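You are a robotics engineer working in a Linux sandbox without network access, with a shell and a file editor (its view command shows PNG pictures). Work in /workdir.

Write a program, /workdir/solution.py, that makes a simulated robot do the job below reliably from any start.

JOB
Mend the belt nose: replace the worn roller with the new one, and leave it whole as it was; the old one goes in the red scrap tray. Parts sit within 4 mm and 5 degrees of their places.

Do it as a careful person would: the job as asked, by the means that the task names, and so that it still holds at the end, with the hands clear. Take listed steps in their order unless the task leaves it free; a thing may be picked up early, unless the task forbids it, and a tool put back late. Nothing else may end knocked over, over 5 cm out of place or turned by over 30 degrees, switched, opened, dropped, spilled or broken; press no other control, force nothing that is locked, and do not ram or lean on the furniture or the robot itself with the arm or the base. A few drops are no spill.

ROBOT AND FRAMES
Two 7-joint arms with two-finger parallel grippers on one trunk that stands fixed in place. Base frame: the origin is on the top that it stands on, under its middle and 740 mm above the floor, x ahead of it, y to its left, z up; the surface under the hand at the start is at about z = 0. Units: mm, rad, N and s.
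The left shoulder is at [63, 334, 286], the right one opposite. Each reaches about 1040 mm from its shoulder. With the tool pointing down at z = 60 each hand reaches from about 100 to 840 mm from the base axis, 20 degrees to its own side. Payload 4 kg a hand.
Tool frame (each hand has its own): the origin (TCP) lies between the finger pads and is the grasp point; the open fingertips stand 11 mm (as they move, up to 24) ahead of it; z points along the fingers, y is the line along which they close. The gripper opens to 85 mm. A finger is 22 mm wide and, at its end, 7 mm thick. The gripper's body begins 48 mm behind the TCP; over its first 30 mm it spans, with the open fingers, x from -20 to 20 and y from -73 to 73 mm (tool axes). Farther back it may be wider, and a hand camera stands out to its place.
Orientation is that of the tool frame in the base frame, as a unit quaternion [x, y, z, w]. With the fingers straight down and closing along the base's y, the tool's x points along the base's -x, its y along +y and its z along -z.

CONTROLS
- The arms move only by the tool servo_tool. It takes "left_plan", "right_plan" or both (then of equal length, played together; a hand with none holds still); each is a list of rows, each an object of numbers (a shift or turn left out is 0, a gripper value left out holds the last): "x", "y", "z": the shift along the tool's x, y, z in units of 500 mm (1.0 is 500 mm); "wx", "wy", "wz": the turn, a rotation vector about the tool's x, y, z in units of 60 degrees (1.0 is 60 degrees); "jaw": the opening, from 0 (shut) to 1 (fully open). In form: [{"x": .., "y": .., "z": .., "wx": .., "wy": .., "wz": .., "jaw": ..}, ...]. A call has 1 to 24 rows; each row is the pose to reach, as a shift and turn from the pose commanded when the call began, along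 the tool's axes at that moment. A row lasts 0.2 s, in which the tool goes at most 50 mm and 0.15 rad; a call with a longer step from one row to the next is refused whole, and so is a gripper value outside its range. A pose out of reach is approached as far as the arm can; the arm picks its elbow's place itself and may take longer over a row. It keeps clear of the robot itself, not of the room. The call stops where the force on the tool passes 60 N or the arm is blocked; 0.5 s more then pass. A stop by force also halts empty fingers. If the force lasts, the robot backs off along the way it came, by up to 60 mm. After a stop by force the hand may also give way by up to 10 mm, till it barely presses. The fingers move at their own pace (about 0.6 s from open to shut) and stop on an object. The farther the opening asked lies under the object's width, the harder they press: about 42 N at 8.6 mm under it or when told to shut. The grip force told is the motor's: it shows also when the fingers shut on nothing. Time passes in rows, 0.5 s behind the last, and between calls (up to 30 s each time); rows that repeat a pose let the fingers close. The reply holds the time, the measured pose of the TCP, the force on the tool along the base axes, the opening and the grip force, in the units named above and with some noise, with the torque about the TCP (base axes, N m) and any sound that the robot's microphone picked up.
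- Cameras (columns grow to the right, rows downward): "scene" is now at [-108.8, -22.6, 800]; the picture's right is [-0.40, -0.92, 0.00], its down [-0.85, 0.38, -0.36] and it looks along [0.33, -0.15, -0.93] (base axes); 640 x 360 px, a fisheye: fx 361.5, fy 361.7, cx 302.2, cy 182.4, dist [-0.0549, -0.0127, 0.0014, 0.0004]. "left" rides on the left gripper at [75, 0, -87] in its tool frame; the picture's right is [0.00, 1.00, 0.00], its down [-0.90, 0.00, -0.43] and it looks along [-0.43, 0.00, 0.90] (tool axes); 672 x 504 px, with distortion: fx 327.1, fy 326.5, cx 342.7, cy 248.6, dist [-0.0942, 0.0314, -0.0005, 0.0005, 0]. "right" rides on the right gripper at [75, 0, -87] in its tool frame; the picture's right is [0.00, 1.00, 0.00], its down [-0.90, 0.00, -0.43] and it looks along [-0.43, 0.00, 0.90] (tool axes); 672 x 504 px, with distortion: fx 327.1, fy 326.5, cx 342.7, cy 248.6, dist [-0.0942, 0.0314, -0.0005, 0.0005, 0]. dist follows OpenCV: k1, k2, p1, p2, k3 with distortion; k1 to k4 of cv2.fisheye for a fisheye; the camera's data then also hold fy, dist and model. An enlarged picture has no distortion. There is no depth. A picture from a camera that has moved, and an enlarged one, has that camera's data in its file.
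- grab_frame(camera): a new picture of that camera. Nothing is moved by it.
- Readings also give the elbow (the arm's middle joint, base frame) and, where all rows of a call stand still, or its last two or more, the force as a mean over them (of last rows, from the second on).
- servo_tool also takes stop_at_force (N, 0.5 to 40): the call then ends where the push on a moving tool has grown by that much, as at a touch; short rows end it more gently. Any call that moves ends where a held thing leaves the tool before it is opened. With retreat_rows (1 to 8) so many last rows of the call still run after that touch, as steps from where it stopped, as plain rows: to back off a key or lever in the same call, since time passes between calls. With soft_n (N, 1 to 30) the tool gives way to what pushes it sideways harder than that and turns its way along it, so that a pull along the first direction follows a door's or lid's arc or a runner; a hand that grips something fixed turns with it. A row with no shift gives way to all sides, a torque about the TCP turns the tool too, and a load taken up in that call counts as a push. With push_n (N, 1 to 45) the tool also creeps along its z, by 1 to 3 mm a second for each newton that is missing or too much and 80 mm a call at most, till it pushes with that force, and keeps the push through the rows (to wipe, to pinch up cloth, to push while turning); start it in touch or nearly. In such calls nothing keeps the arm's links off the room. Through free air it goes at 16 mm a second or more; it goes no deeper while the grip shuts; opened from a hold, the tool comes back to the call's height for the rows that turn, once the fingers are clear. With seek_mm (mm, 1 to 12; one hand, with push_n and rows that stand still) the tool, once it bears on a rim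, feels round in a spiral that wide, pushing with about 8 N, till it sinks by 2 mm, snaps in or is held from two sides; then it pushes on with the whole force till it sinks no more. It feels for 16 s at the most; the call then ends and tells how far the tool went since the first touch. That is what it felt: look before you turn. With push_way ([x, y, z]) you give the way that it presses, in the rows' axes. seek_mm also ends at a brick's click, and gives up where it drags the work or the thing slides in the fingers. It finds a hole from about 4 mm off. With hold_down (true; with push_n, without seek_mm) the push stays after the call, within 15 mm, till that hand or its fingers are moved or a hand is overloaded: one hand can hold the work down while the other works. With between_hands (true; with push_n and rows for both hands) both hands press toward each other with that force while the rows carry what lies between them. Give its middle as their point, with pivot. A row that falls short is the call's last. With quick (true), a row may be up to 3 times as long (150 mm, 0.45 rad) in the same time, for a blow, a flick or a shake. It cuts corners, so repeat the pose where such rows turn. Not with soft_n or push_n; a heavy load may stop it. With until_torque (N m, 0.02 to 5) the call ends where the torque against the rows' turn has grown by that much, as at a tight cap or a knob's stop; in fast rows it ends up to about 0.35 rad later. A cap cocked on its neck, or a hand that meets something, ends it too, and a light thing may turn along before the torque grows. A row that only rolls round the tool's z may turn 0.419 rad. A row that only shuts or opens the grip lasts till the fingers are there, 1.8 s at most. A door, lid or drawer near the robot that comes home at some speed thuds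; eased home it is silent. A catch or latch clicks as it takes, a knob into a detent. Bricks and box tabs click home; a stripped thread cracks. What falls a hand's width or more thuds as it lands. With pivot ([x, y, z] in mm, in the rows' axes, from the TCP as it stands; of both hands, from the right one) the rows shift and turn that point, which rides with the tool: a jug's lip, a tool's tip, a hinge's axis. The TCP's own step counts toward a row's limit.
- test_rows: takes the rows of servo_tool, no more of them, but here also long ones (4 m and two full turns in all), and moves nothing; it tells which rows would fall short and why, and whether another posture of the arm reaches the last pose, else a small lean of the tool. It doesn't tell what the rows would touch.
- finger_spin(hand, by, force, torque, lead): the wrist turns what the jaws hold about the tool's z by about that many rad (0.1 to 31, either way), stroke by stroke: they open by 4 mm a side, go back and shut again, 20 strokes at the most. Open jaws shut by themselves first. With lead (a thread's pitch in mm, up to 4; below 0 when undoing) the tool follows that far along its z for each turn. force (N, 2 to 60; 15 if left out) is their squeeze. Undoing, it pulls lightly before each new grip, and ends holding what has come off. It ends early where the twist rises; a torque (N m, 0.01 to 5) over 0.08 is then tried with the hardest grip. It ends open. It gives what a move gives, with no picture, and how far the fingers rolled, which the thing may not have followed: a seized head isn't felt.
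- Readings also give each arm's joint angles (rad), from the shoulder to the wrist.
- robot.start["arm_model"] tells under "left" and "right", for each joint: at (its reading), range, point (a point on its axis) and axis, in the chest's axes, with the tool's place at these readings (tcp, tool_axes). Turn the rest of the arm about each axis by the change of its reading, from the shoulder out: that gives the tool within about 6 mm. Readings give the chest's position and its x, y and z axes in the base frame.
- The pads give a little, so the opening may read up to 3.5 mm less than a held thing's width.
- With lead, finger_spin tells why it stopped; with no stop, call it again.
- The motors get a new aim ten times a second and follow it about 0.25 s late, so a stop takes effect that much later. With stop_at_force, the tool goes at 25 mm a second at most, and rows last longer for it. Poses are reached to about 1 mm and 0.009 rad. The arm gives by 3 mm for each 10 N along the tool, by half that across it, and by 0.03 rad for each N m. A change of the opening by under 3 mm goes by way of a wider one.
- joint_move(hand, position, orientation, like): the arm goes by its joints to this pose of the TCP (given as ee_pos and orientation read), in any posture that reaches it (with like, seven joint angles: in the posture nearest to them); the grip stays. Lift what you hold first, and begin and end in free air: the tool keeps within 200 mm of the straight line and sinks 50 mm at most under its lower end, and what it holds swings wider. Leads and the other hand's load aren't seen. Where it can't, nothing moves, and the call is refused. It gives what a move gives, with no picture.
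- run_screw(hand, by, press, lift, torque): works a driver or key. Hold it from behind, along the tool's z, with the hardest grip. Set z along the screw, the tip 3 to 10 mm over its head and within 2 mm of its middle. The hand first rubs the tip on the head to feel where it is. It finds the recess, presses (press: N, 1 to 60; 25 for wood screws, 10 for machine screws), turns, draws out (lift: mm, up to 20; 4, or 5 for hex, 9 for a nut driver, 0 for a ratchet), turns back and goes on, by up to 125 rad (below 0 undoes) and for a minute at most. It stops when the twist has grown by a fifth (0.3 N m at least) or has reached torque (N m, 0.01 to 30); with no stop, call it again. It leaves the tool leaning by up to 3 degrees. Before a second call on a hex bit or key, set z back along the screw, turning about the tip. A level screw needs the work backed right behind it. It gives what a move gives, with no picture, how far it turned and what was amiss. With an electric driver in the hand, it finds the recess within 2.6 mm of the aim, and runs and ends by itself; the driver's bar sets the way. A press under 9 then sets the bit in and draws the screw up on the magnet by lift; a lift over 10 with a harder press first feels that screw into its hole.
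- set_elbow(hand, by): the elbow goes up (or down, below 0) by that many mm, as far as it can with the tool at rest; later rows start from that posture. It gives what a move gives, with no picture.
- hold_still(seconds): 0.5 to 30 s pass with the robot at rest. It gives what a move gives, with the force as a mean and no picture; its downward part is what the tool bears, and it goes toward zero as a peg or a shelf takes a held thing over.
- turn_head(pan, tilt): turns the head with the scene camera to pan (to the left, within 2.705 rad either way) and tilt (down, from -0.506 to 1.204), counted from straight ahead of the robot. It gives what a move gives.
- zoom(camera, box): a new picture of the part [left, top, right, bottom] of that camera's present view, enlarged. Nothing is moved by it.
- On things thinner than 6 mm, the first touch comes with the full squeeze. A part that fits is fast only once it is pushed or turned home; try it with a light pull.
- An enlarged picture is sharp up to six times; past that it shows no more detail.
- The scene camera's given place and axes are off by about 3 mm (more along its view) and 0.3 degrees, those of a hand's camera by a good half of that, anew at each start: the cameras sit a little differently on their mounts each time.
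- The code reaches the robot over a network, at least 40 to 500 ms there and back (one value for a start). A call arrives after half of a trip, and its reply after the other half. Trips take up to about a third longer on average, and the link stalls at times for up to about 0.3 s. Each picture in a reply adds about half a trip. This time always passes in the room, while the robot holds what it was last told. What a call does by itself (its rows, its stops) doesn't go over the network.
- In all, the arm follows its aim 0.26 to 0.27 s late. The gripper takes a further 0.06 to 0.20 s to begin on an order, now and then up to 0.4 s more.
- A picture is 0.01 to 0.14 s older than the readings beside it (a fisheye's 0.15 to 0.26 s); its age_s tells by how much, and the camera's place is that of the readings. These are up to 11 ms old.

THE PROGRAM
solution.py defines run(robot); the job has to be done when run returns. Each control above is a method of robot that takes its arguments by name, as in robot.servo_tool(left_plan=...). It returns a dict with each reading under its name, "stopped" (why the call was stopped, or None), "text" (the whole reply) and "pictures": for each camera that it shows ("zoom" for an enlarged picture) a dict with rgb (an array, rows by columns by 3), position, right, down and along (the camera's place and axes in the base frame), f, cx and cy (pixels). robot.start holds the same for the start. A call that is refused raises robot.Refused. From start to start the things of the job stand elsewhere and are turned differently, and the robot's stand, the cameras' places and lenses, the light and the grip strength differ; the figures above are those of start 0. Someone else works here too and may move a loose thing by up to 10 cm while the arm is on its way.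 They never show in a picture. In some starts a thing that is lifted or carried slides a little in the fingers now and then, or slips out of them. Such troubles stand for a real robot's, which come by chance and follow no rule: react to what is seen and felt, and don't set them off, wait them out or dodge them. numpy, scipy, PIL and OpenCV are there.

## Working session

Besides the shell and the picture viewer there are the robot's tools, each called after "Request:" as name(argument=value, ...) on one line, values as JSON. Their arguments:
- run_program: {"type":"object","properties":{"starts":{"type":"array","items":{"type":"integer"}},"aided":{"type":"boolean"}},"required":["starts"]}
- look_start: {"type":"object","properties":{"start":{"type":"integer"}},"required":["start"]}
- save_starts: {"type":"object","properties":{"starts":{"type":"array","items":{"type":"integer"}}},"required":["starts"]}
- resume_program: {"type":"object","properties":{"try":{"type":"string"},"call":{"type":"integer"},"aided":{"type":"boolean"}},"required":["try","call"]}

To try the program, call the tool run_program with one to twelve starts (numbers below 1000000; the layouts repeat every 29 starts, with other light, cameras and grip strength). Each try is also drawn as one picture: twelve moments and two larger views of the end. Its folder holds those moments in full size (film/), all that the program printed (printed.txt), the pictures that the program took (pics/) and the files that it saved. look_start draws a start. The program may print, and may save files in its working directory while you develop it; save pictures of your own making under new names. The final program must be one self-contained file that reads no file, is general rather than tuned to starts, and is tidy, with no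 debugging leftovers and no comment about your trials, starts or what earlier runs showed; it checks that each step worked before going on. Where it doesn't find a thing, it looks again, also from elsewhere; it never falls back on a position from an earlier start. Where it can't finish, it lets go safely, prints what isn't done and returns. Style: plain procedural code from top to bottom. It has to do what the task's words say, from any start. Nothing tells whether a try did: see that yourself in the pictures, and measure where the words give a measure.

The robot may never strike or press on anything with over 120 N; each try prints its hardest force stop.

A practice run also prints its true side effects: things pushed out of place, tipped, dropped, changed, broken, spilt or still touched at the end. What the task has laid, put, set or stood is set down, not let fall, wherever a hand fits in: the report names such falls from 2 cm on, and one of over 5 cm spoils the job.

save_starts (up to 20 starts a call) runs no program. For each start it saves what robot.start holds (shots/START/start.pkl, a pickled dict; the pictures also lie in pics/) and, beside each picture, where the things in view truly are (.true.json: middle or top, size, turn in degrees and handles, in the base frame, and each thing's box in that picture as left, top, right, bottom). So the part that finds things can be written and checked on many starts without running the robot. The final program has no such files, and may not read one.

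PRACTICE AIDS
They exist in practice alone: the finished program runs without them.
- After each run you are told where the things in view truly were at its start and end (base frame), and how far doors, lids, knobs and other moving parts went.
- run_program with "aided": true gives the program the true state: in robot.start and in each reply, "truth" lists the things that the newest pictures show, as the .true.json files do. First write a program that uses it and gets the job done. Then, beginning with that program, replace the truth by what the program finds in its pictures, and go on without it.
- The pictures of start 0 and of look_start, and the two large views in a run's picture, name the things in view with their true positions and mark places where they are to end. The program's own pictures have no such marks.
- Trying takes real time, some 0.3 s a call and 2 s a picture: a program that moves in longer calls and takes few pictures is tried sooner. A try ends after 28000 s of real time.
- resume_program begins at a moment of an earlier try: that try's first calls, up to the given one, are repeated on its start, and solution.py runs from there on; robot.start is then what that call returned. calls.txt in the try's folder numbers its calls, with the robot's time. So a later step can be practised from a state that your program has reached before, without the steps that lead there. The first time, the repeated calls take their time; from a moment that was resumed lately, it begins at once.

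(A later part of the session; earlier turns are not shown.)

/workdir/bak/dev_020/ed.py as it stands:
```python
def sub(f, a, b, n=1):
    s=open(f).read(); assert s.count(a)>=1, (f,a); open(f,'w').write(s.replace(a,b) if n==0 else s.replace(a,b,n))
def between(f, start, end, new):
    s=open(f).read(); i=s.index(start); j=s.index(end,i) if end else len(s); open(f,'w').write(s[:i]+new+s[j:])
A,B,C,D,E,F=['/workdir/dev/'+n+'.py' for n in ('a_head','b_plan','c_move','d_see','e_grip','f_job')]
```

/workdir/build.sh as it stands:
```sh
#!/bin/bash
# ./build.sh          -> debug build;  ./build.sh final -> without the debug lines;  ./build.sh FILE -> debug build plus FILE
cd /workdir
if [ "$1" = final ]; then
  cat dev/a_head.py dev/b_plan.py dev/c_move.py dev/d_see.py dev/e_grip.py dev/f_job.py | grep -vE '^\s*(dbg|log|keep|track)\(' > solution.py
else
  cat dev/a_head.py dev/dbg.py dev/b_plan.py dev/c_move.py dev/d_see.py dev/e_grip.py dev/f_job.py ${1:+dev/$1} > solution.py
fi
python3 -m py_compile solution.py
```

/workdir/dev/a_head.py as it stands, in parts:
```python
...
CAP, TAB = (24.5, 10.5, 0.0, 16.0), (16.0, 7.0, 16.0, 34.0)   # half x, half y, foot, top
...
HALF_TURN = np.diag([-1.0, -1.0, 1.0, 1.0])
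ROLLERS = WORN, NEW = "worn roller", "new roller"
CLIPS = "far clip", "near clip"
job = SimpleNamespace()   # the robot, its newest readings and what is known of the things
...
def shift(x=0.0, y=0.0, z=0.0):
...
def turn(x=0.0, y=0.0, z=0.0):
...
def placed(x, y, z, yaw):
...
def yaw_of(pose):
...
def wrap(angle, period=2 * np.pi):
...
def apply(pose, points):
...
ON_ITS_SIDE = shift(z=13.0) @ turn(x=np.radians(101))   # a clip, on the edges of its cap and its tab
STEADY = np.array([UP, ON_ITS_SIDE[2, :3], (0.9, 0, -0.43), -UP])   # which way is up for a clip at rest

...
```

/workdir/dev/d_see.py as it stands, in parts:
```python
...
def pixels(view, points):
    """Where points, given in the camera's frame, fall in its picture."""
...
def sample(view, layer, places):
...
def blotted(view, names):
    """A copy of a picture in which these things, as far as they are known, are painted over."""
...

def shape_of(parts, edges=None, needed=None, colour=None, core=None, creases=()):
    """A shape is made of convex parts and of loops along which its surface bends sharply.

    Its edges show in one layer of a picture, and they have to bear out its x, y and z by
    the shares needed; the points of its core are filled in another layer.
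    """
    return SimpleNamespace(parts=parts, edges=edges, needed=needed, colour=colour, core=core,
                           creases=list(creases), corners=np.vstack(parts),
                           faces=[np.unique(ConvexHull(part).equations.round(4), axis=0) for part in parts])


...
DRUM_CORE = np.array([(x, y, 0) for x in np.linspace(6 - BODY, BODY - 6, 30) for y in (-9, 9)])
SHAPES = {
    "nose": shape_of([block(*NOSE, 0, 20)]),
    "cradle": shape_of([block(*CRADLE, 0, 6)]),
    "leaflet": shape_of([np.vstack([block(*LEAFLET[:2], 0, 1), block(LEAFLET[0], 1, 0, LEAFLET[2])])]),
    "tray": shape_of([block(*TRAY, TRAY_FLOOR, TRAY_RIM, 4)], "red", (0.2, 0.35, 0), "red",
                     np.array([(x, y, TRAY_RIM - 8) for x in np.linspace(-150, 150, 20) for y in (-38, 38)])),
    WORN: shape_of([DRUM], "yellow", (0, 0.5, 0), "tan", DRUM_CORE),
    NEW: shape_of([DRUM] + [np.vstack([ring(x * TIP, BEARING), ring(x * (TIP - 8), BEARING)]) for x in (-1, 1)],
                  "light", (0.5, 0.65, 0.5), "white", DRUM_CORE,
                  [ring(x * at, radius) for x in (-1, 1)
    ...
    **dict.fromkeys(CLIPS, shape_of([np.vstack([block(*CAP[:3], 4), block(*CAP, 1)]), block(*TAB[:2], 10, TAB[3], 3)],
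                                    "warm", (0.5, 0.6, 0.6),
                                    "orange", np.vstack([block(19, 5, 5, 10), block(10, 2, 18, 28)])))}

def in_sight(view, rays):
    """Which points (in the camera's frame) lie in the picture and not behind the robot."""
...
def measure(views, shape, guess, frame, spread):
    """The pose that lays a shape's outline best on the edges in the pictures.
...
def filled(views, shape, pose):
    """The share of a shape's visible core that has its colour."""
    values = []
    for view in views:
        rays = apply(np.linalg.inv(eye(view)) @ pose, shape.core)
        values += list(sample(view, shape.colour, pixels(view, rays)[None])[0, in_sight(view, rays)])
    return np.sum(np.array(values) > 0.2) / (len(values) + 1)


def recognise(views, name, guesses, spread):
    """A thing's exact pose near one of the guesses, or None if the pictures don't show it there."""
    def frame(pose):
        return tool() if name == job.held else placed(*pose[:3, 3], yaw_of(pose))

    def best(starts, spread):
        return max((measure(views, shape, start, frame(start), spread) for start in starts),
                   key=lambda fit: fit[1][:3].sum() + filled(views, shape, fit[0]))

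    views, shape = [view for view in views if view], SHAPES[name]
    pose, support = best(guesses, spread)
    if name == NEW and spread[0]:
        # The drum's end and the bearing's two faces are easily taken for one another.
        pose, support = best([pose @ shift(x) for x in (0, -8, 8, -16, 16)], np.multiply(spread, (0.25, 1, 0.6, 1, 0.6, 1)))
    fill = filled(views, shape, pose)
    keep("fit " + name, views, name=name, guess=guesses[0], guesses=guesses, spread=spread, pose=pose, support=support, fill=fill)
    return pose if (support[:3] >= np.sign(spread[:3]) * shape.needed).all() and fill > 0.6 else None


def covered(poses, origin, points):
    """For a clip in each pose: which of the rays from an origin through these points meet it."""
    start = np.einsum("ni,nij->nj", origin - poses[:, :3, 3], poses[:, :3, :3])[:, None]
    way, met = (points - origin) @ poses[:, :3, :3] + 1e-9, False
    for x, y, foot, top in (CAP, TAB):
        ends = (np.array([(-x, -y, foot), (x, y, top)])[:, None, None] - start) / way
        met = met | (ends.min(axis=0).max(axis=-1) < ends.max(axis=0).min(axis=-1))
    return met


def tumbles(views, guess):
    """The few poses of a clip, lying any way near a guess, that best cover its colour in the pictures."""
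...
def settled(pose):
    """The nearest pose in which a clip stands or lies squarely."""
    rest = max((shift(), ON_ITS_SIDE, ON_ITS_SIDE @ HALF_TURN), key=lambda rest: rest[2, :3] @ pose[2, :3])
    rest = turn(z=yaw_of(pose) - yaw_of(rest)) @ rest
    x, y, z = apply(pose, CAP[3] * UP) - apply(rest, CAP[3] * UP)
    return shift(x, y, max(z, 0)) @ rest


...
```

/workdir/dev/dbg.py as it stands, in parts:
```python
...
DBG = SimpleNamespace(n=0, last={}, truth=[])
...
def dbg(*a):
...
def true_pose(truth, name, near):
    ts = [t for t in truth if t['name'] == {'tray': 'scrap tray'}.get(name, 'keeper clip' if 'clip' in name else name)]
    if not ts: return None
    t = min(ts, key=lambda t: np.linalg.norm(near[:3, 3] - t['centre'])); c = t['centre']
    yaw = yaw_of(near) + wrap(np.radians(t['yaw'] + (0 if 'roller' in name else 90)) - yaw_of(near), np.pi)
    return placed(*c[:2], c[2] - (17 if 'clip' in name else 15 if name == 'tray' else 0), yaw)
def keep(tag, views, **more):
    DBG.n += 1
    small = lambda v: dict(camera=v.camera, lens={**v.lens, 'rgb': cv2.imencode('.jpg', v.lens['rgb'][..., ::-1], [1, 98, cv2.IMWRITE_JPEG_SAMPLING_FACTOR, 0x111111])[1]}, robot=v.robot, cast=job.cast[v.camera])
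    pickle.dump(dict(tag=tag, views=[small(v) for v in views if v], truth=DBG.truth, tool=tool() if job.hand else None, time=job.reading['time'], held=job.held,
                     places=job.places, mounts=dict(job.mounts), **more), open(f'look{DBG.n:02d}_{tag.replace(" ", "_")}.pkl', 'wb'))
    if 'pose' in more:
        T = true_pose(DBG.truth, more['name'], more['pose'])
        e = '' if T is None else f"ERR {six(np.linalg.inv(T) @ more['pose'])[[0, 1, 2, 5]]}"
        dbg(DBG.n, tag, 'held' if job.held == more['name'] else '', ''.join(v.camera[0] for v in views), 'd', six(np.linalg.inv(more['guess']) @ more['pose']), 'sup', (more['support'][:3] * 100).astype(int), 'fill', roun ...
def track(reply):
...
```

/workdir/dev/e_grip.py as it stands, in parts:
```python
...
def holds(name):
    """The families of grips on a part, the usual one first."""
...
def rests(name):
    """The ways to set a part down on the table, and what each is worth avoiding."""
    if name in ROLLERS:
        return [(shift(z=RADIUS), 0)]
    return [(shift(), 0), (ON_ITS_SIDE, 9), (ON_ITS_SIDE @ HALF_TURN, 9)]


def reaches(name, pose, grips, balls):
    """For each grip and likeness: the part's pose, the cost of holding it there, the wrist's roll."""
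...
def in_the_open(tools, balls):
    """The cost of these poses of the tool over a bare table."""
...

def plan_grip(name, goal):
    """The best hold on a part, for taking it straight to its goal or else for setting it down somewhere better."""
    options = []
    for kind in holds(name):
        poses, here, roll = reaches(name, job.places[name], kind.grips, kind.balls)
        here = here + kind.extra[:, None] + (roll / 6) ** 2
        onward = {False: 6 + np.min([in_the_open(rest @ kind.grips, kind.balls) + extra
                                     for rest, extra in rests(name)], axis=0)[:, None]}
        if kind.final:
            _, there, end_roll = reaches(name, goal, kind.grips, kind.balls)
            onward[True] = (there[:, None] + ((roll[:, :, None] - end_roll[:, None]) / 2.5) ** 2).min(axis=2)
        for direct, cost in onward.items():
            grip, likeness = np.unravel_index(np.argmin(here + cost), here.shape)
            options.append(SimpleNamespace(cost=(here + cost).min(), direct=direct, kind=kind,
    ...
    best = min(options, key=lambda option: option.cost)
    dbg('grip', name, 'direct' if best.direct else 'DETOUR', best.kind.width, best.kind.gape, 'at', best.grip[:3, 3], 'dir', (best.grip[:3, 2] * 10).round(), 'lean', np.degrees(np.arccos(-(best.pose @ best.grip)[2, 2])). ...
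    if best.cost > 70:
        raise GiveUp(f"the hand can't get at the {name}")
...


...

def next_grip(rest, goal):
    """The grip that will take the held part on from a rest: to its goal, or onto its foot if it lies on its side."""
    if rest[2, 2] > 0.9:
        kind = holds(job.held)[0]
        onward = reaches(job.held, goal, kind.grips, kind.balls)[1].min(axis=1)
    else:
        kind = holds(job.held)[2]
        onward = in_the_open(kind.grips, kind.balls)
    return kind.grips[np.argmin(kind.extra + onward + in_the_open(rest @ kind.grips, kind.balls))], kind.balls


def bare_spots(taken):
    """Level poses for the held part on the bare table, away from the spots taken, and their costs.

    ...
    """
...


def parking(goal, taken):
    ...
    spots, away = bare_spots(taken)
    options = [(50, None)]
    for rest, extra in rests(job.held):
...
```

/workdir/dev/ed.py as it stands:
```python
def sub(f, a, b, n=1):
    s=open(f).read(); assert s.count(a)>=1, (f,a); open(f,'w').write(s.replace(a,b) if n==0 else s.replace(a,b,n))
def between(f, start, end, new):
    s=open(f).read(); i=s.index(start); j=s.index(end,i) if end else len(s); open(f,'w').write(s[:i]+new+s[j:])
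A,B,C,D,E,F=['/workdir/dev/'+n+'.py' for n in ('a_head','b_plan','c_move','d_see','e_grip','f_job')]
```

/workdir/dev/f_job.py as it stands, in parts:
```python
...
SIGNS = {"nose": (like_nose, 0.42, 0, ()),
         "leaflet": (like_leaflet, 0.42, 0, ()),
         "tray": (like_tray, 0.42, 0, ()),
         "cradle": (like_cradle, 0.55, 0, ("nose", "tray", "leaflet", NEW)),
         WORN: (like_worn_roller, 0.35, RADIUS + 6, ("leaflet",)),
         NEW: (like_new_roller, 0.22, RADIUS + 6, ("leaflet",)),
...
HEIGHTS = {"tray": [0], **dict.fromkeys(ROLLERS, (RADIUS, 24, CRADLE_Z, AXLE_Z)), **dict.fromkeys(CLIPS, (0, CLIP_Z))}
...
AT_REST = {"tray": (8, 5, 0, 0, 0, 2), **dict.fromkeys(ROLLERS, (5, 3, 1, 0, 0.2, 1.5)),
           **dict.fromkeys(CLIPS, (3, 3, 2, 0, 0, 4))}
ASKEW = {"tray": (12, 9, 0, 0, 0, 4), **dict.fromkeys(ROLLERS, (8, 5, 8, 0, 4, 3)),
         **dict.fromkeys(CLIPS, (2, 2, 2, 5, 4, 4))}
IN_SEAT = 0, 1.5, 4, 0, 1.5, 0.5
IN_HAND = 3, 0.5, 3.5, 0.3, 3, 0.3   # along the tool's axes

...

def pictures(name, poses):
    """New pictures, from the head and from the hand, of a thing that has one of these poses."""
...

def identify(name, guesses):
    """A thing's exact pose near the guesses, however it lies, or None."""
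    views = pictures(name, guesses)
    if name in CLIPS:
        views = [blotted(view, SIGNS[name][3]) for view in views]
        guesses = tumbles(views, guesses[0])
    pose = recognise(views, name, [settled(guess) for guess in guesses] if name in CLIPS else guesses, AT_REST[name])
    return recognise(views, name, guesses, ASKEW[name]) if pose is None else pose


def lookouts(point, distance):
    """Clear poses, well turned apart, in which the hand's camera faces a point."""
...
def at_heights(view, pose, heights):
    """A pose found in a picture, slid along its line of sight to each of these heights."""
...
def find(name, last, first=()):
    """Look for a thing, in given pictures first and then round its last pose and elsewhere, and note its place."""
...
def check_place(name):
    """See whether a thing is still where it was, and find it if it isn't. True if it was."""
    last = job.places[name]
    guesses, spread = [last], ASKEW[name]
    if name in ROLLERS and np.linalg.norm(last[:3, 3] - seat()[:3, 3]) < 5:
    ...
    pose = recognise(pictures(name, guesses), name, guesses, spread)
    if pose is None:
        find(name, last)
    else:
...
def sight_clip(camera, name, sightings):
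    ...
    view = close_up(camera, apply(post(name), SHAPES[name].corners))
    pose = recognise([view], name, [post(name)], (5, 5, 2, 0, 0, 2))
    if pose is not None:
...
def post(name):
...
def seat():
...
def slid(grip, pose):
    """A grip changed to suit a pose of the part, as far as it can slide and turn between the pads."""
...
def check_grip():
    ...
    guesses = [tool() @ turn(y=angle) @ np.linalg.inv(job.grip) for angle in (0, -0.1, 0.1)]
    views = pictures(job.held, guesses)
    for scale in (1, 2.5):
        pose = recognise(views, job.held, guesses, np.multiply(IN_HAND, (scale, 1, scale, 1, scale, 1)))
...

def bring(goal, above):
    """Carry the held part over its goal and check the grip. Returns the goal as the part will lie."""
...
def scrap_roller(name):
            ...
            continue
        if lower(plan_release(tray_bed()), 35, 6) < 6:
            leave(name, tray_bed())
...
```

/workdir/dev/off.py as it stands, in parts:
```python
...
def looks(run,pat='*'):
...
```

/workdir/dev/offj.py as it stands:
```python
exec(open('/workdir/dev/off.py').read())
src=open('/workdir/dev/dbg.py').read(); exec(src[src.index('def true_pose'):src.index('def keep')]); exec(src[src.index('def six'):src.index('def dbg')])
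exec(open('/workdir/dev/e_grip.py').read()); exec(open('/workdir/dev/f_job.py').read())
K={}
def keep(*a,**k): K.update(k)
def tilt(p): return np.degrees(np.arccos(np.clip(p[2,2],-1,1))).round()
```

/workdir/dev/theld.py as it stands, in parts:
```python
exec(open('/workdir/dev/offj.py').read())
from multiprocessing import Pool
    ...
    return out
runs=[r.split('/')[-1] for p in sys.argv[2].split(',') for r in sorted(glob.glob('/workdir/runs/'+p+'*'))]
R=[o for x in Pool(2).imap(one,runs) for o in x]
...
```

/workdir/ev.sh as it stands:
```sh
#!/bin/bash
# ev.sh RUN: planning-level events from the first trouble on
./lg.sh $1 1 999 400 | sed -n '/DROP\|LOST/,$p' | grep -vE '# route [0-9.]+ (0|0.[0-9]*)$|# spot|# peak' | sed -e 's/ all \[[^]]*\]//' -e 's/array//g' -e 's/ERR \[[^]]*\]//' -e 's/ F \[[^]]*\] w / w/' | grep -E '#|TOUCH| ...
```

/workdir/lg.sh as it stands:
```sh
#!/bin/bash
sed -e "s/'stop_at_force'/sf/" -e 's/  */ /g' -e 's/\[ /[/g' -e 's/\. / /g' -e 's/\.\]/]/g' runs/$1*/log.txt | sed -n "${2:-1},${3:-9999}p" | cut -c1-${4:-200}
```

```bash
cd /workdir && for s in 232 233 234 244 245; do echo == $s; ./ev.sh 023_start$s 1 999 140 | grep -E 'DROP|LOST|DETOUR|SHORT|stopped|route|e=[1-9][0-9]|\[(leaf|scra)|fill 0\.[0-6]|sup \[[0-4]?[0-9] ' | awk '/DETOUR/{if(p)next;p=1;print;next}{p=0;print}' | head -30; done
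```

```text
== 232
 # DROP worn roller 2 25 [198.3 -309.1 102.2]
 # LOST worn roller
t=165.3 [219.3 -317.3 69 ] e=28.5/0.006 w48.1 0.4 {sf: 5} TOUCH 
t=194.6 [217.5 -317.4 63.1] e=21.3/0.002 w48.1 0.4 {sf: 5} TOUCH 
 # 19 fit worn roller sr d [6.7 -6 -14.7 0 0.1 0.3] sup [1 5 6] fill 0.0  
 # 21 fit worn roller sr d [-0.9 -0.1 0.4 0 -0 -0.1] sup [26 94 81] fill 0.95  
 # DROP new roller 11 28 [119.4 -197.8 112.5]
 # LOST new roller
 # 31 fit near clip sr d [5.2 -9.5 2.3 0 0 1.9] sup [24 20 14] fill 0.81  
== 233
 # LOST new roller
t=262.3 [229.4 -167.3 193 ] e=28.4/0.535 w0.0 30.8 ['heard: thud'] stopped in row 19 (right hand): the held thing left the tool; the command
 # LOST new roller
t=389.4 [360.9 -320.3 88 ] e=1.1/0.000 w0.0 31.6 {sf: 25} stopped in row 10 (right hand): the held thing left the tool; the commanded pose i
 # LOST far clip
== 234
 # LOST near clip
 # grip near clip DETOUR 32.0 42 at [-0 -2.5 42.4] dir [0 1 -10] lean 8.0 27.89
 # route 81.16 72.87
 # route 72.52 64.98
 # DROP near clip 3 47 [535.6 -514.5 111.5]
 # LOST near clip
 # grip near clip DETOUR 32.0 42 at [0 20 39.1] dir [-0 -9 -5] lean 41.0 10.62
 # 33 fit near clip sr d [0.9 -0.7 1.4 0 -2.5 0.5] sup [92 79 82] fill 0.62  
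 # grip near clip DETOUR 32.0 42 at [0 20 39.1] dir [-0 -9 -5] lean 41.0 10.94
 # 34 fit near clip held sr d [-1 0.7 -1.3 1.4 0 -0.1] sup [84 46 84] fill 0.68  
 # 35 fit near clip held sr d [-1 0.7 -1.2 1.4 0.1 -0.1] sup [84 45 84] fill 0.68  
 # DROP far clip 4 13 [406.9 -535.6 53.3]
 # LOST far clip
 # 41 fit far clip sr d [-2.5 -2.8 4.1 -0 -3.3 0.6] sup [33 47 36] fill 0.69  
 # 42 fit far clip sr d [1.1 0.8 -3.3 13.4 -6.8 1.1] sup [48 69 57] fill 0.59  
 # 43 fit far clip sr d [4.9 -5.3 1.5 0 0 5.8] sup [6 28 7] fill 0.31  
 # 44 fit far clip sr d [5.7 -5.2 0.6 -2.8 -1.3 5.8] sup [6 29 7] fill 0.28  
 # 45 fit far clip sr d [-3.6 -14.9 15 -13.1 133 109.6] sup [49 51 55] fill 0.81  
 # 47 fit far clip sr d [-0 8.5 6.3 0 -1.9 0.4] sup [43 76 57] fill 0.7  
 # 48 fit far clip sr d [0.5 1.3 0.3 3.4 -3.4 2 ] sup [32 84 63] fill 0.65  
 # 49 fit far clip sr d [-6.3 17.5 12.8 101 0.7 0.6] sup [52 36 30] fill 0.62  
 # 50 fit far clip sr d [0.2 -0.9 -0 -9 3.4 -2 ] sup [25 43 16] fill 0.78  
 # grip far clip DETOUR 32.0 42 at [-0 -12.6 42.3] dir [0 7 -7] lean 44.0 8.64
 # 52 fit far clip sr d [0.3 -2.4 -2.8 0 0 0.6] sup [35 27 36] fill 0.47  
 # grip far clip DETOUR 32.0 42 at [-0 -13.5 41.7] dir [0 7 -7] lean 48.0 9.86
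== 244
 # DROP worn roller 22 25 [389.8 -476.6 102.1]
 # LOST worn roller
 # 21 fit tray sr d [-0.1 -0.5 0 0 0 0.4] sup [49 63 57] fill 0.85  
 # DROP new roller 5 25 [65.8 -147.4 99.4]
 # LOST new roller
 # DROP far clip 0 8 [361 -320.8 46.4]
 # LOST far clip
 # 32 fit far clip sr d [-0.8 -0.1 0.1 0 0 0.3] sup [0 0 0] fill 0.0  
== 245
 # DROP worn roller 11 25 [297.8 -354.8 101.9]
 # LOST worn roller
 # 17 fit worn roller sr d [3.7 3.7 -10.8 -0 -0.1 -0.8] sup [46 72 78] fill 0.92  
 # grip worn roller DETOUR 36.0 43 at [45 0 7] dir [0 0 -10] lean 16.0 16.17
t=186.8 [334 -415.2 66 ] e=30.2/0.004 w42.6 0.3 {sf: 5} TOUCH 
 # grip worn roller DETOUR 36.0 43 at [-45 0 7] dir [0 0 -10] lean 16.0 16.2
 # 18 fit worn roller sr d [2.6 0 1.5 0 -0.2 0.7] sup [39 54 56] fill 0.88  
 # grip worn roller DETOUR 36.0 43 at [-45 0 7] dir [0 0 -10] lean 12.0 16.07
t=219.6 [333.6 -416.1 67.2] e=29.6/0.046 w42.6 0.2 {sf: 5} TOUCH 
 # grip worn roller DETOUR 36.0 43 at [48.8 0 10.3] dir [-3 0 -9] lean 21.0 17.45
 # 19 fit worn roller sr d [6.8 11.6 -12.4 -0 0 -2.7] sup [6 12 12] fill 0.71  
```

```bash
cd /workdir && for s in 232 245; do ./lg.sh 023_start$s 1 999 400 | sed -n '/DROP worn/,$p' | grep -E 'fit worn|\[worn|TOUCH' | sed -e 's/ F \[[^]]*\] w / w/' | head -12 | cut -c1-170; done; python3 dev/show.py '023_start232:16,17+023_start245:16,17'
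```

```text
t=126.8 [234.2 -317.1 110.4] e=0.8/0.005 w41.9 0.0 [worn [200 -314 50] -47.0 64]
 # 16 fit worn roller sr d [-4.6 -6.8 23.3 -0 0.2 0.5] sup [63 82 56] fill 0.99 ERR [-5.8 0.5 -8.7 -0.5] 
 # 17 fit worn roller sr d [4.1 -0.1 -9.4 -0 0 -0.2] sup [58 52 31] fill 0.88 ERR [9.9 -0.7 -18.1 -0.6] 
t=165.3 [219.3 -317.3 69 ] e=28.5/0.006 w48.1 0.4 {sf: 5} TOUCH 
 # 18 fit worn roller sr d [-0.3 1.2 0.8 0 0 0.4] sup [51 52 28] fill 0.87 ERR [8.9 -0.2 -17.3 -0.2] 
t=194.6 [217.5 -317.4 63.1] e=21.3/0.002 w48.1 0.4 {sf: 5} TOUCH 
t=198.1 [232.1 -311.3 103.5] e=1.8/0.003 w48.1 0.1 [worn [203 -313 50] -49.0 49]
t=212.5 [231.3 -340.6 84.8] e=1.2/0.006 w48.1 0.0 [worn [163 -343 26] -47.0 55]
 # 19 fit worn roller sr d [6.7 -6 -14.7 0 0.1 0.3] sup [1 5 6] fill 0.0 ERR [20.3 41.3 -8 0.1] 
 # 20 fit worn roller sr d [0.6 -2.1 8 0 -0 0.4] sup [72 97 85] fill 0.98 ERR [-0.2 0.4 -0 0.4] 
 # 21 fit worn roller sr d [-0.9 -0.1 0.4 0 -0 -0.1] sup [26 94 81] fill 0.95 ERR [-0.7 -0.5 0.4 0.3] 
t=255.0 [165.7 -348 78.5] e=1.8/0.013 w36.1 25.9 {sf: 25} [worn in hand [0.5 -0.1 10.2] tilt 60]
t=143.9 [333.7 -379.9 108.4] e=3.5/0.001 w42.0 0.0 [worn [314 -367 33] -82.0 13]
 # 16 fit worn roller sr d [9.5 1.4 22.6 -0 0.3 4.5] sup [68 73 78] fill 0.94 ERR [-2.3 2.1 7.6 2.5] 
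 # 17 fit worn roller sr d [3.7 3.7 -10.8 -0 -0.1 -0.8] sup [46 72 78] fill 0.92 ERR [5.8 1.7 -3.2 1.6] 
t=186.8 [334 -415.2 66 ] e=30.2/0.004 w42.6 0.3 {sf: 5} TOUCH 
 # 18 fit worn roller sr d [2.6 0 1.5 0 -0.2 0.7] sup [39 54 56] fill 0.88 ERR [8.4 1.9 -1.7 2.3] 
t=219.6 [333.6 -416.1 67.2] e=29.6/0.046 w42.6 0.2 {sf: 5} TOUCH 
t=238.0 [338.3 -441.2 86.1] e=2.2/0.006 w42.6 0.1 [worn [316 -357 30] -88.0 31]
t=239.9 [322.4 -440 81.2] e=3.3/0.007 w42.6 0.0 [worn [325 -351 25] -94.0 13]
 # 19 fit worn roller sr d [6.8 11.6 -12.4 -0 0 -2.7] sup [6 12 12] fill 0.71 ERR [28.5 6.6 -6 11.6] 
 # 20 fit worn roller sr d [2.8 -2.5 7.5 -0 0.6 2.7] sup [74 91 87] fill 0.97 ERR [-1.9 -0.5 0.5 0.7] 
 # 21 fit worn roller sr d [3.2 -0.2 -2 -0 -0.9 -1.9] sup [81 87 85] fill 0.95 ERR [5.2 0.4 -1.5 -1.2] 
t=284.0 [331.3 -367.5 81.6] e=1.1/0.003 w36.0 42.4 {sf: 25} [worn in hand [20 -0.2 5.2] tilt 13]
```

View /tmp/m1.png

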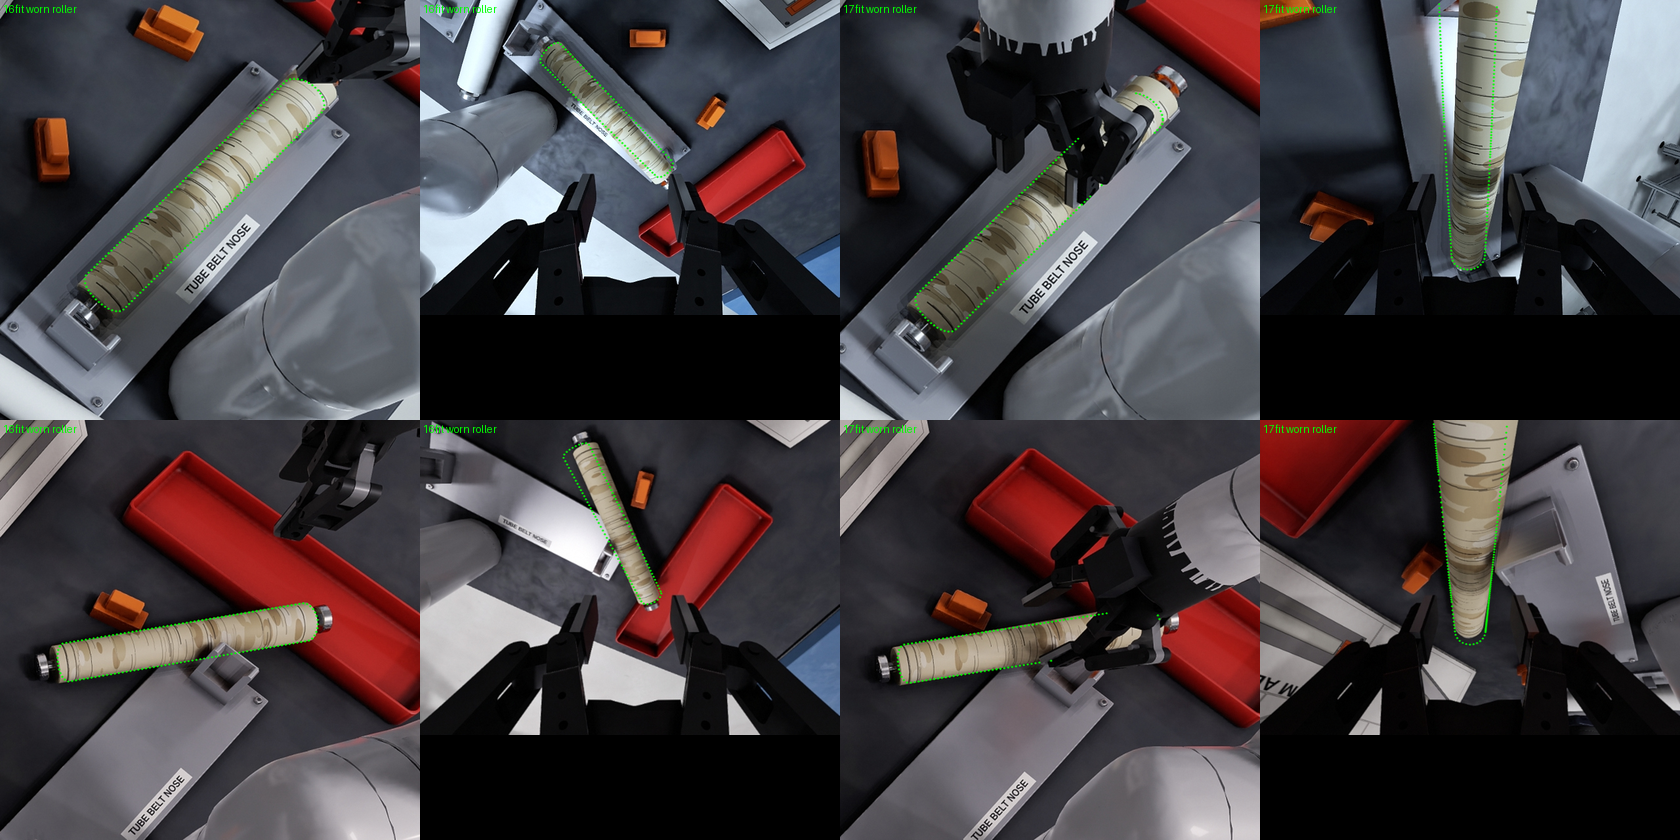

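```bash
cd /workdir && cat > /tmp/e.py <<'EOF'
exec(open('/workdir/dev/ed.py').read())
between(D,'def recognise(','def covered(','''def recognise(views, name, *trials):
    """A thing's exact pose, or None if the pictures don't show it.

    Each trial is a list of guesses and their spread; a later trial has to fit clearly better.
    """
    def fit(guess, spread):
        frame = tool() if name == job.held else placed(*guess[:3, 3], yaw_of(guess))
        pose, support = measure(views, shape, guess, frame, spread)
        needed, fill = np.sign(spread[:3]) * shape.needed, filled(views, shape, pose)
        return SimpleNamespace(pose=pose, merit=support[:3][needed > 0].mean() + fill / 4,
                               sound=(support[:3] >= needed).all() and fill > 0.6, support=support, fill=fill)

    views, shape = [view for view in views if view], SHAPES[name]
    pose, to_beat = None, 0
    for guesses, spread in trials:
        best = max((fit(guess, spread) for guess in guesses), key=lambda one: one.merit)
        if name == NEW and spread[0]:
            # The drum's end and the bearing's two faces are easily taken for one another.
            best = max((fit(best.pose @ shift(x), np.multiply(spread, (0.25, 1, 0.6, 1, 0.6, 1)))
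                        for x in (0, -8, 8, -16, 16)), key=lambda one: one.merit)
        keep("fit " + name, views, name=name, guess=guesses[0], trials=trials, spread=spread, pose=best.pose, support=best.support, fill=best.fill, taken=best.sound and best.merit > to_beat)
        if best.sound and best.merit > to_beat:
            pose, to_beat = best.pose, best.merit + 0.06
        if to_beat > 1.12:
            break
    return pose


''')
sub(D,'''"yellow", (0, 0.5, 0), "tan"''','''"yellow", (0, 0.6, 0.55), "tan"''')
sub(D,'''        values += list(sample(view, shape.colour, pixels(view, rays)[None])[0, in_sight(view, rays)])''',
 '''        shades = sum(sample(view, layer, pixels(view, rays)[None])[0] for layer in shape.colours)
        values += list(shades[in_sight(view, rays)])''')
sub(D,"needed=None, colour=None,","needed=None, colours=(),"); sub(D,"colour=colour,","colours=colours,")
sub(D,"its core are filled in another layer","its core are filled in other layers")
sub(D,'(0.2, 0.35, 0), "red",','(0.2, 0.35, 0), ["red"],'); sub(D,'"tan", DRUM_CORE','["tan"], DRUM_CORE'); sub(D,'"white", DRUM_CORE','["white"], DRUM_CORE')
sub(D,'''"warm", (0.5, 0.6, 0.6),
                                    "orange", np.vstack''','''"warm", (0.5, 0.6, 0.6), ["orange", "hollow"],
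                                    np.vstack''')
sub(D,"rest = max((shift(), ON_ITS_SIDE, ON_ITS_SIDE @ HALF_TURN), key=lambda rest: rest[2, :3] @ pose[2, :3])","rest = max((rest for rest, _ in rests(CLIPS[0])), key=lambda rest: rest[2, :3] @ pose[2, :3])")
sub(A,"STEADY =","ON_ITS_HEAD = shift(z=TAB[3]) @ turn(x=np.pi)\nSTEADY =")
sub(E,"return [(shift(), 0), (ON_ITS_SIDE, 9), (ON_ITS_SIDE @ HALF_TURN, 9)]","return [(shift(), 0), (ON_ITS_SIDE, 9), (ON_ITS_SIDE @ HALF_TURN, 9), (ON_ITS_HEAD, 22)]")
between(E,'def next_grip(','def bare_spots(','''def next_grip(rest, goal):
    """The grip that will take the held part on from a rest: to its goal, or else into a better rest."""
    kinds, options = holds(job.held), []
    better = [(other, extra) for other, extra in rests(job.held) if other[2, 2] > rest[2, 2] + 0.1]
    for kind in kinds if better else kinds[:1]:
        onward = (resting(better, kind) if better
                  else reaches(job.held, goal, kind.grips, kind.balls)[1].min(axis=1))
        cost = kind.extra + onward + in_the_open(rest @ kind.grips, kind.balls)
        options.append((cost.min(), kind.grips[np.argmin(cost)], kind.balls))
    return min(options, key=lambda option: option[0])[1:]


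''')
sub(E,'''def plan_grip(''','''def resting(ways, kind):
    """For each grip of a family, the cost of setting the part down in the best of these ways."""
    return np.min([in_the_open(rest @ kind.grips, kind.balls) + extra for rest, extra in ways], axis=0)


def plan_grip(''')
between(E,"        onward = {False: 6 +","        if kind.final:","        onward = {False: 6 + resting(rests(name), kind)[:, None]}\n")
sub(E,"options = [(50, None)]","options = [(80, None)]")
between(F,'def identify(','def lookouts(','''def identify(name, guesses):
    """A thing's exact pose near the guesses, however it lies, or None."""
    views, square = pictures(name, guesses), guesses
    if name in CLIPS:
        views = [blotted(view, SIGNS[name][3]) for view in views]
        guesses = tumbles(views, guesses[0])
        square = [settled(guess) for guess in guesses]
    return recognise(views, name, (square, AT_REST[name]), (guesses, ASKEW[name]))


''')
between(F,"    guesses, spread = [last], ASKEW[name]","    if pose is None:\n        find(name, last)",'''    level = placed(*last[:3, 3], yaw_of(last))
    square = [settled(last)] if name in CLIPS else [level, *at_heights(job.survey, level, HEIGHTS[name])]
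    trials = [(square, AT_REST[name]), ([last], ASKEW[name])]
    if name in ROLLERS and np.linalg.norm(last[:3, 3] - seat()[:3, 3]) < 5:
        trials = [([last], IN_SEAT)]
    pose = recognise(pictures(name, square), name, *trials)
''')
sub(F,"recognise([view], name, [post(name)], (5, 5, 2, 0, 0, 2))","recognise([view], name, ([post(name)], (5, 5, 2, 0, 0, 2)))")
between(F,"    views = pictures(job.held, guesses)\n","def bring(",'''    pose = recognise(pictures(job.held, guesses), job.held, (guesses, IN_HAND), (guesses, FAR_IN_HAND))
    if pose is not None:
        job.grip = slid(job.grip, pose)
    return pose is not None


''')
sub(F,"IN_HAND = 3, 0.5, 3.5, 0.3, 3, 0.3   # along","IN_HAND, FAR_IN_HAND = (3, 0.5, 3.5, 0.3, 3, 0.3), (8, 0.5, 8, 0.3, 8, 0.3)   # along")
sub(F,"35, 6) < 6:","35, 6) < 12:")
sub('/workdir/dev/dbg.py',"dbg(DBG.n, tag, ","dbg(DBG.n, tag, '+' if more['taken'] else '-', ")
sub(E,"np.arccos(-(best.pose @ best.grip)[2, 2])","np.arccos(-(best.pose @ best.grip)[2, 2].clip(-1, 1))")
EOF
python3 /tmp/e.py; ./build.sh
cat > dev/tall.py <<'EOF'
# re-run the saved non-held looks through the present identify/check_place logic
exec(open('/workdir/dev/offj.py').read())
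from multiprocessing import Pool
T={}; KS=[]
def tool(h=None): return T['t']
def keep(*a,**k): KS.append(k)
def one(run):
    out=[]; prev=None
    for L in looks(run,'*'+sys.argv[1]):
        if not hasattr(L,'name') or L.held==L.name or len(L.views)<1 or prev==L.time: continue
        prev=L.time; T['t']=L.tool; job.held=L.held; name=L.name
        gs,sp=L.trials[0] if hasattr(L,'trials') else (getattr(L,'guesses',[L.guess]),L.spread)
        if name in CLIPS and sp[0]==5: continue
        globals()['pictures']=lambda *a: L.views
        KS.clear(); t=time.time()
        if len(gs)==4 and not(name in CLIPS and 0) or name not in L.places: p=identify(name,gs if name not in CLIPS else [L.guess]); how='id'
        else:
            job.survey=SimpleNamespace(pose=shift(-105,0,800),camera='scene'); job.places=dict(L.places)
            globals()['find']=lambda *a: None
            p=job.places[name] if check_place(name) else None; how='ck'
        def err(p):
            Tp=true_pose(L.truth,name,p)
            if Tp is None: return np.zeros(4)
            if name in CLIPS:
                e=apply(p,[0,0,17])-apply(Tp,[0,0,17]); tt=min([t for t in L.truth if t['name']=='keeper clip'],key=lambda t:np.linalg.norm(p[:3,3]-t['centre']))['tilt']
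                return np.append(e,(tilt(p)-tt)/2)
            return np.append((p[:3,3]-Tp[:3,3])@Tp[:3,:3],np.degrees(wrap(yaw_of(p)-yaw_of(Tp),np.pi)))
        out.append((L.file[:19],how,None if p is None else err(p),'old',err(L.pose),[(int(k['taken']),*(k['support'][:3]*100).astype(int).tolist(),round(float(k['fill']),1)) for k in KS],round(time.time()-t,1)))
    return out
runs=[r.split('/')[-1] for p in sys.argv[2].split(',') for r in sorted(glob.glob('/workdir/runs/'+p+'*'))]
R=[o for x in Pool(2).imap(one,runs) for o in x]
lim=float(sys.argv[3]); W=np.array([0.5 if 'worn' in sys.argv[1] else 1,1,1,1])
for o in R:
    if o[2] is None and (np.abs(o[4])*W).max()<15 or o[2] is not None and (np.abs(o[2])*W).max()>lim or (np.abs(o[4])*W).max()>lim and o[2] is not None: print(re.sub(r'\s+',' ',' '.join(map(str,o))))
print(len(R),'second trial',np.mean([len(o[5])>1 for o in R]).round(2),'second taken',np.mean([len(o[5])>1 and o[5][1][0] for o in R]).round(2),'cpu',np.mean([o[-1] for o in R]))
EOF
OMP_NUM_THREADS=1 python3 dev/tall.py worn_roller 017,023 3.5
```

```text
023_start232/look16 id [-1.3 0.3 -0.1 -0.3] old [-5.8 0.5 -8.7 -0.5] [(1, 61, 82, 55, 1.0), (1, 74, 97, 82, 1.0)] 2.0
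023_start232/look17 ck [ 1.7 -0.4 -1.2 -0.5] old [ 9.9 -0.7 -18.1 -0.6] [(0, 56, 57, 36, 0.9), (1, 80, 94, 92, 1.0)] 1.7
023_start232/look18 ck [ 5.1 -0.6 1.2 -0.6] old [ 8.9 -0.2 -17.3 -0.2] [(0, 48, 52, 47, 1.0), (1, 76, 87, 86, 0.9)] 1.7
023_start232/look21 ck [10.4 -0.4 -0.2 0.3] old [-0.7 -0.5 0.4 0.3] [(1, 49, 95, 90, 0.9)] 1.4
023_start233/look18 ck [-0.5 -0.3 3.7 -0.2] old [-0.7 -0.5 0.4 -0.3] [(1, 68, 94, 84, 1.0)] 1.3
023_start235/look35 ck [-0.3 0.1 0. -0.2] old [-9.4 0.2 3.7 -0.4] [(1, 82, 89, 72, 0.8), (0, 82, 88, 70, 0.8)] 1.7
023_start237/look19 id [ 0.2 -0.5 -1. 0.1] old [ -6.3 -0.1 -11.7 0.1] [(1, 56, 97, 76, 1.0)] 0.9
023_start237/look20 ck [-3.8 0.4 -1.1 0.2] old [ 18. 0.1 -19.8 0.2] [(1, 50, 95, 89, 0.9)] 1.2
023_start244/look16 id [ 0.2 2. 3.7 -0.6] old [ 0.1 2.1 3.7 -0.6] [(1, 90, 97, 96, 1.0)] 1.0
023_start245/look16 id [ 0. -0.7 1.2 -0.4] old [-2.3 2.1 7.6 2.5] [(1, 66, 74, 79, 0.9), (1, 85, 95, 91, 1.0)] 2.2
023_start245/look18 ck [ 0.3 1.1 -0.6 -0.5] old [ 8.4 1.9 -1.7 2.3] [(0, 54, 65, 54, 0.9), (1, 87, 95, 92, 0.9)] 1.5
023_start245/look19 ck None old [28.5 6.6 -6. 11.6] [(0, 10, 19, 18, 0.7), (0, 43, 57, 59, 0.8)] 1.8
55 second trial 0.22 second taken 0.13 cpu 0.9963636363636365
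```

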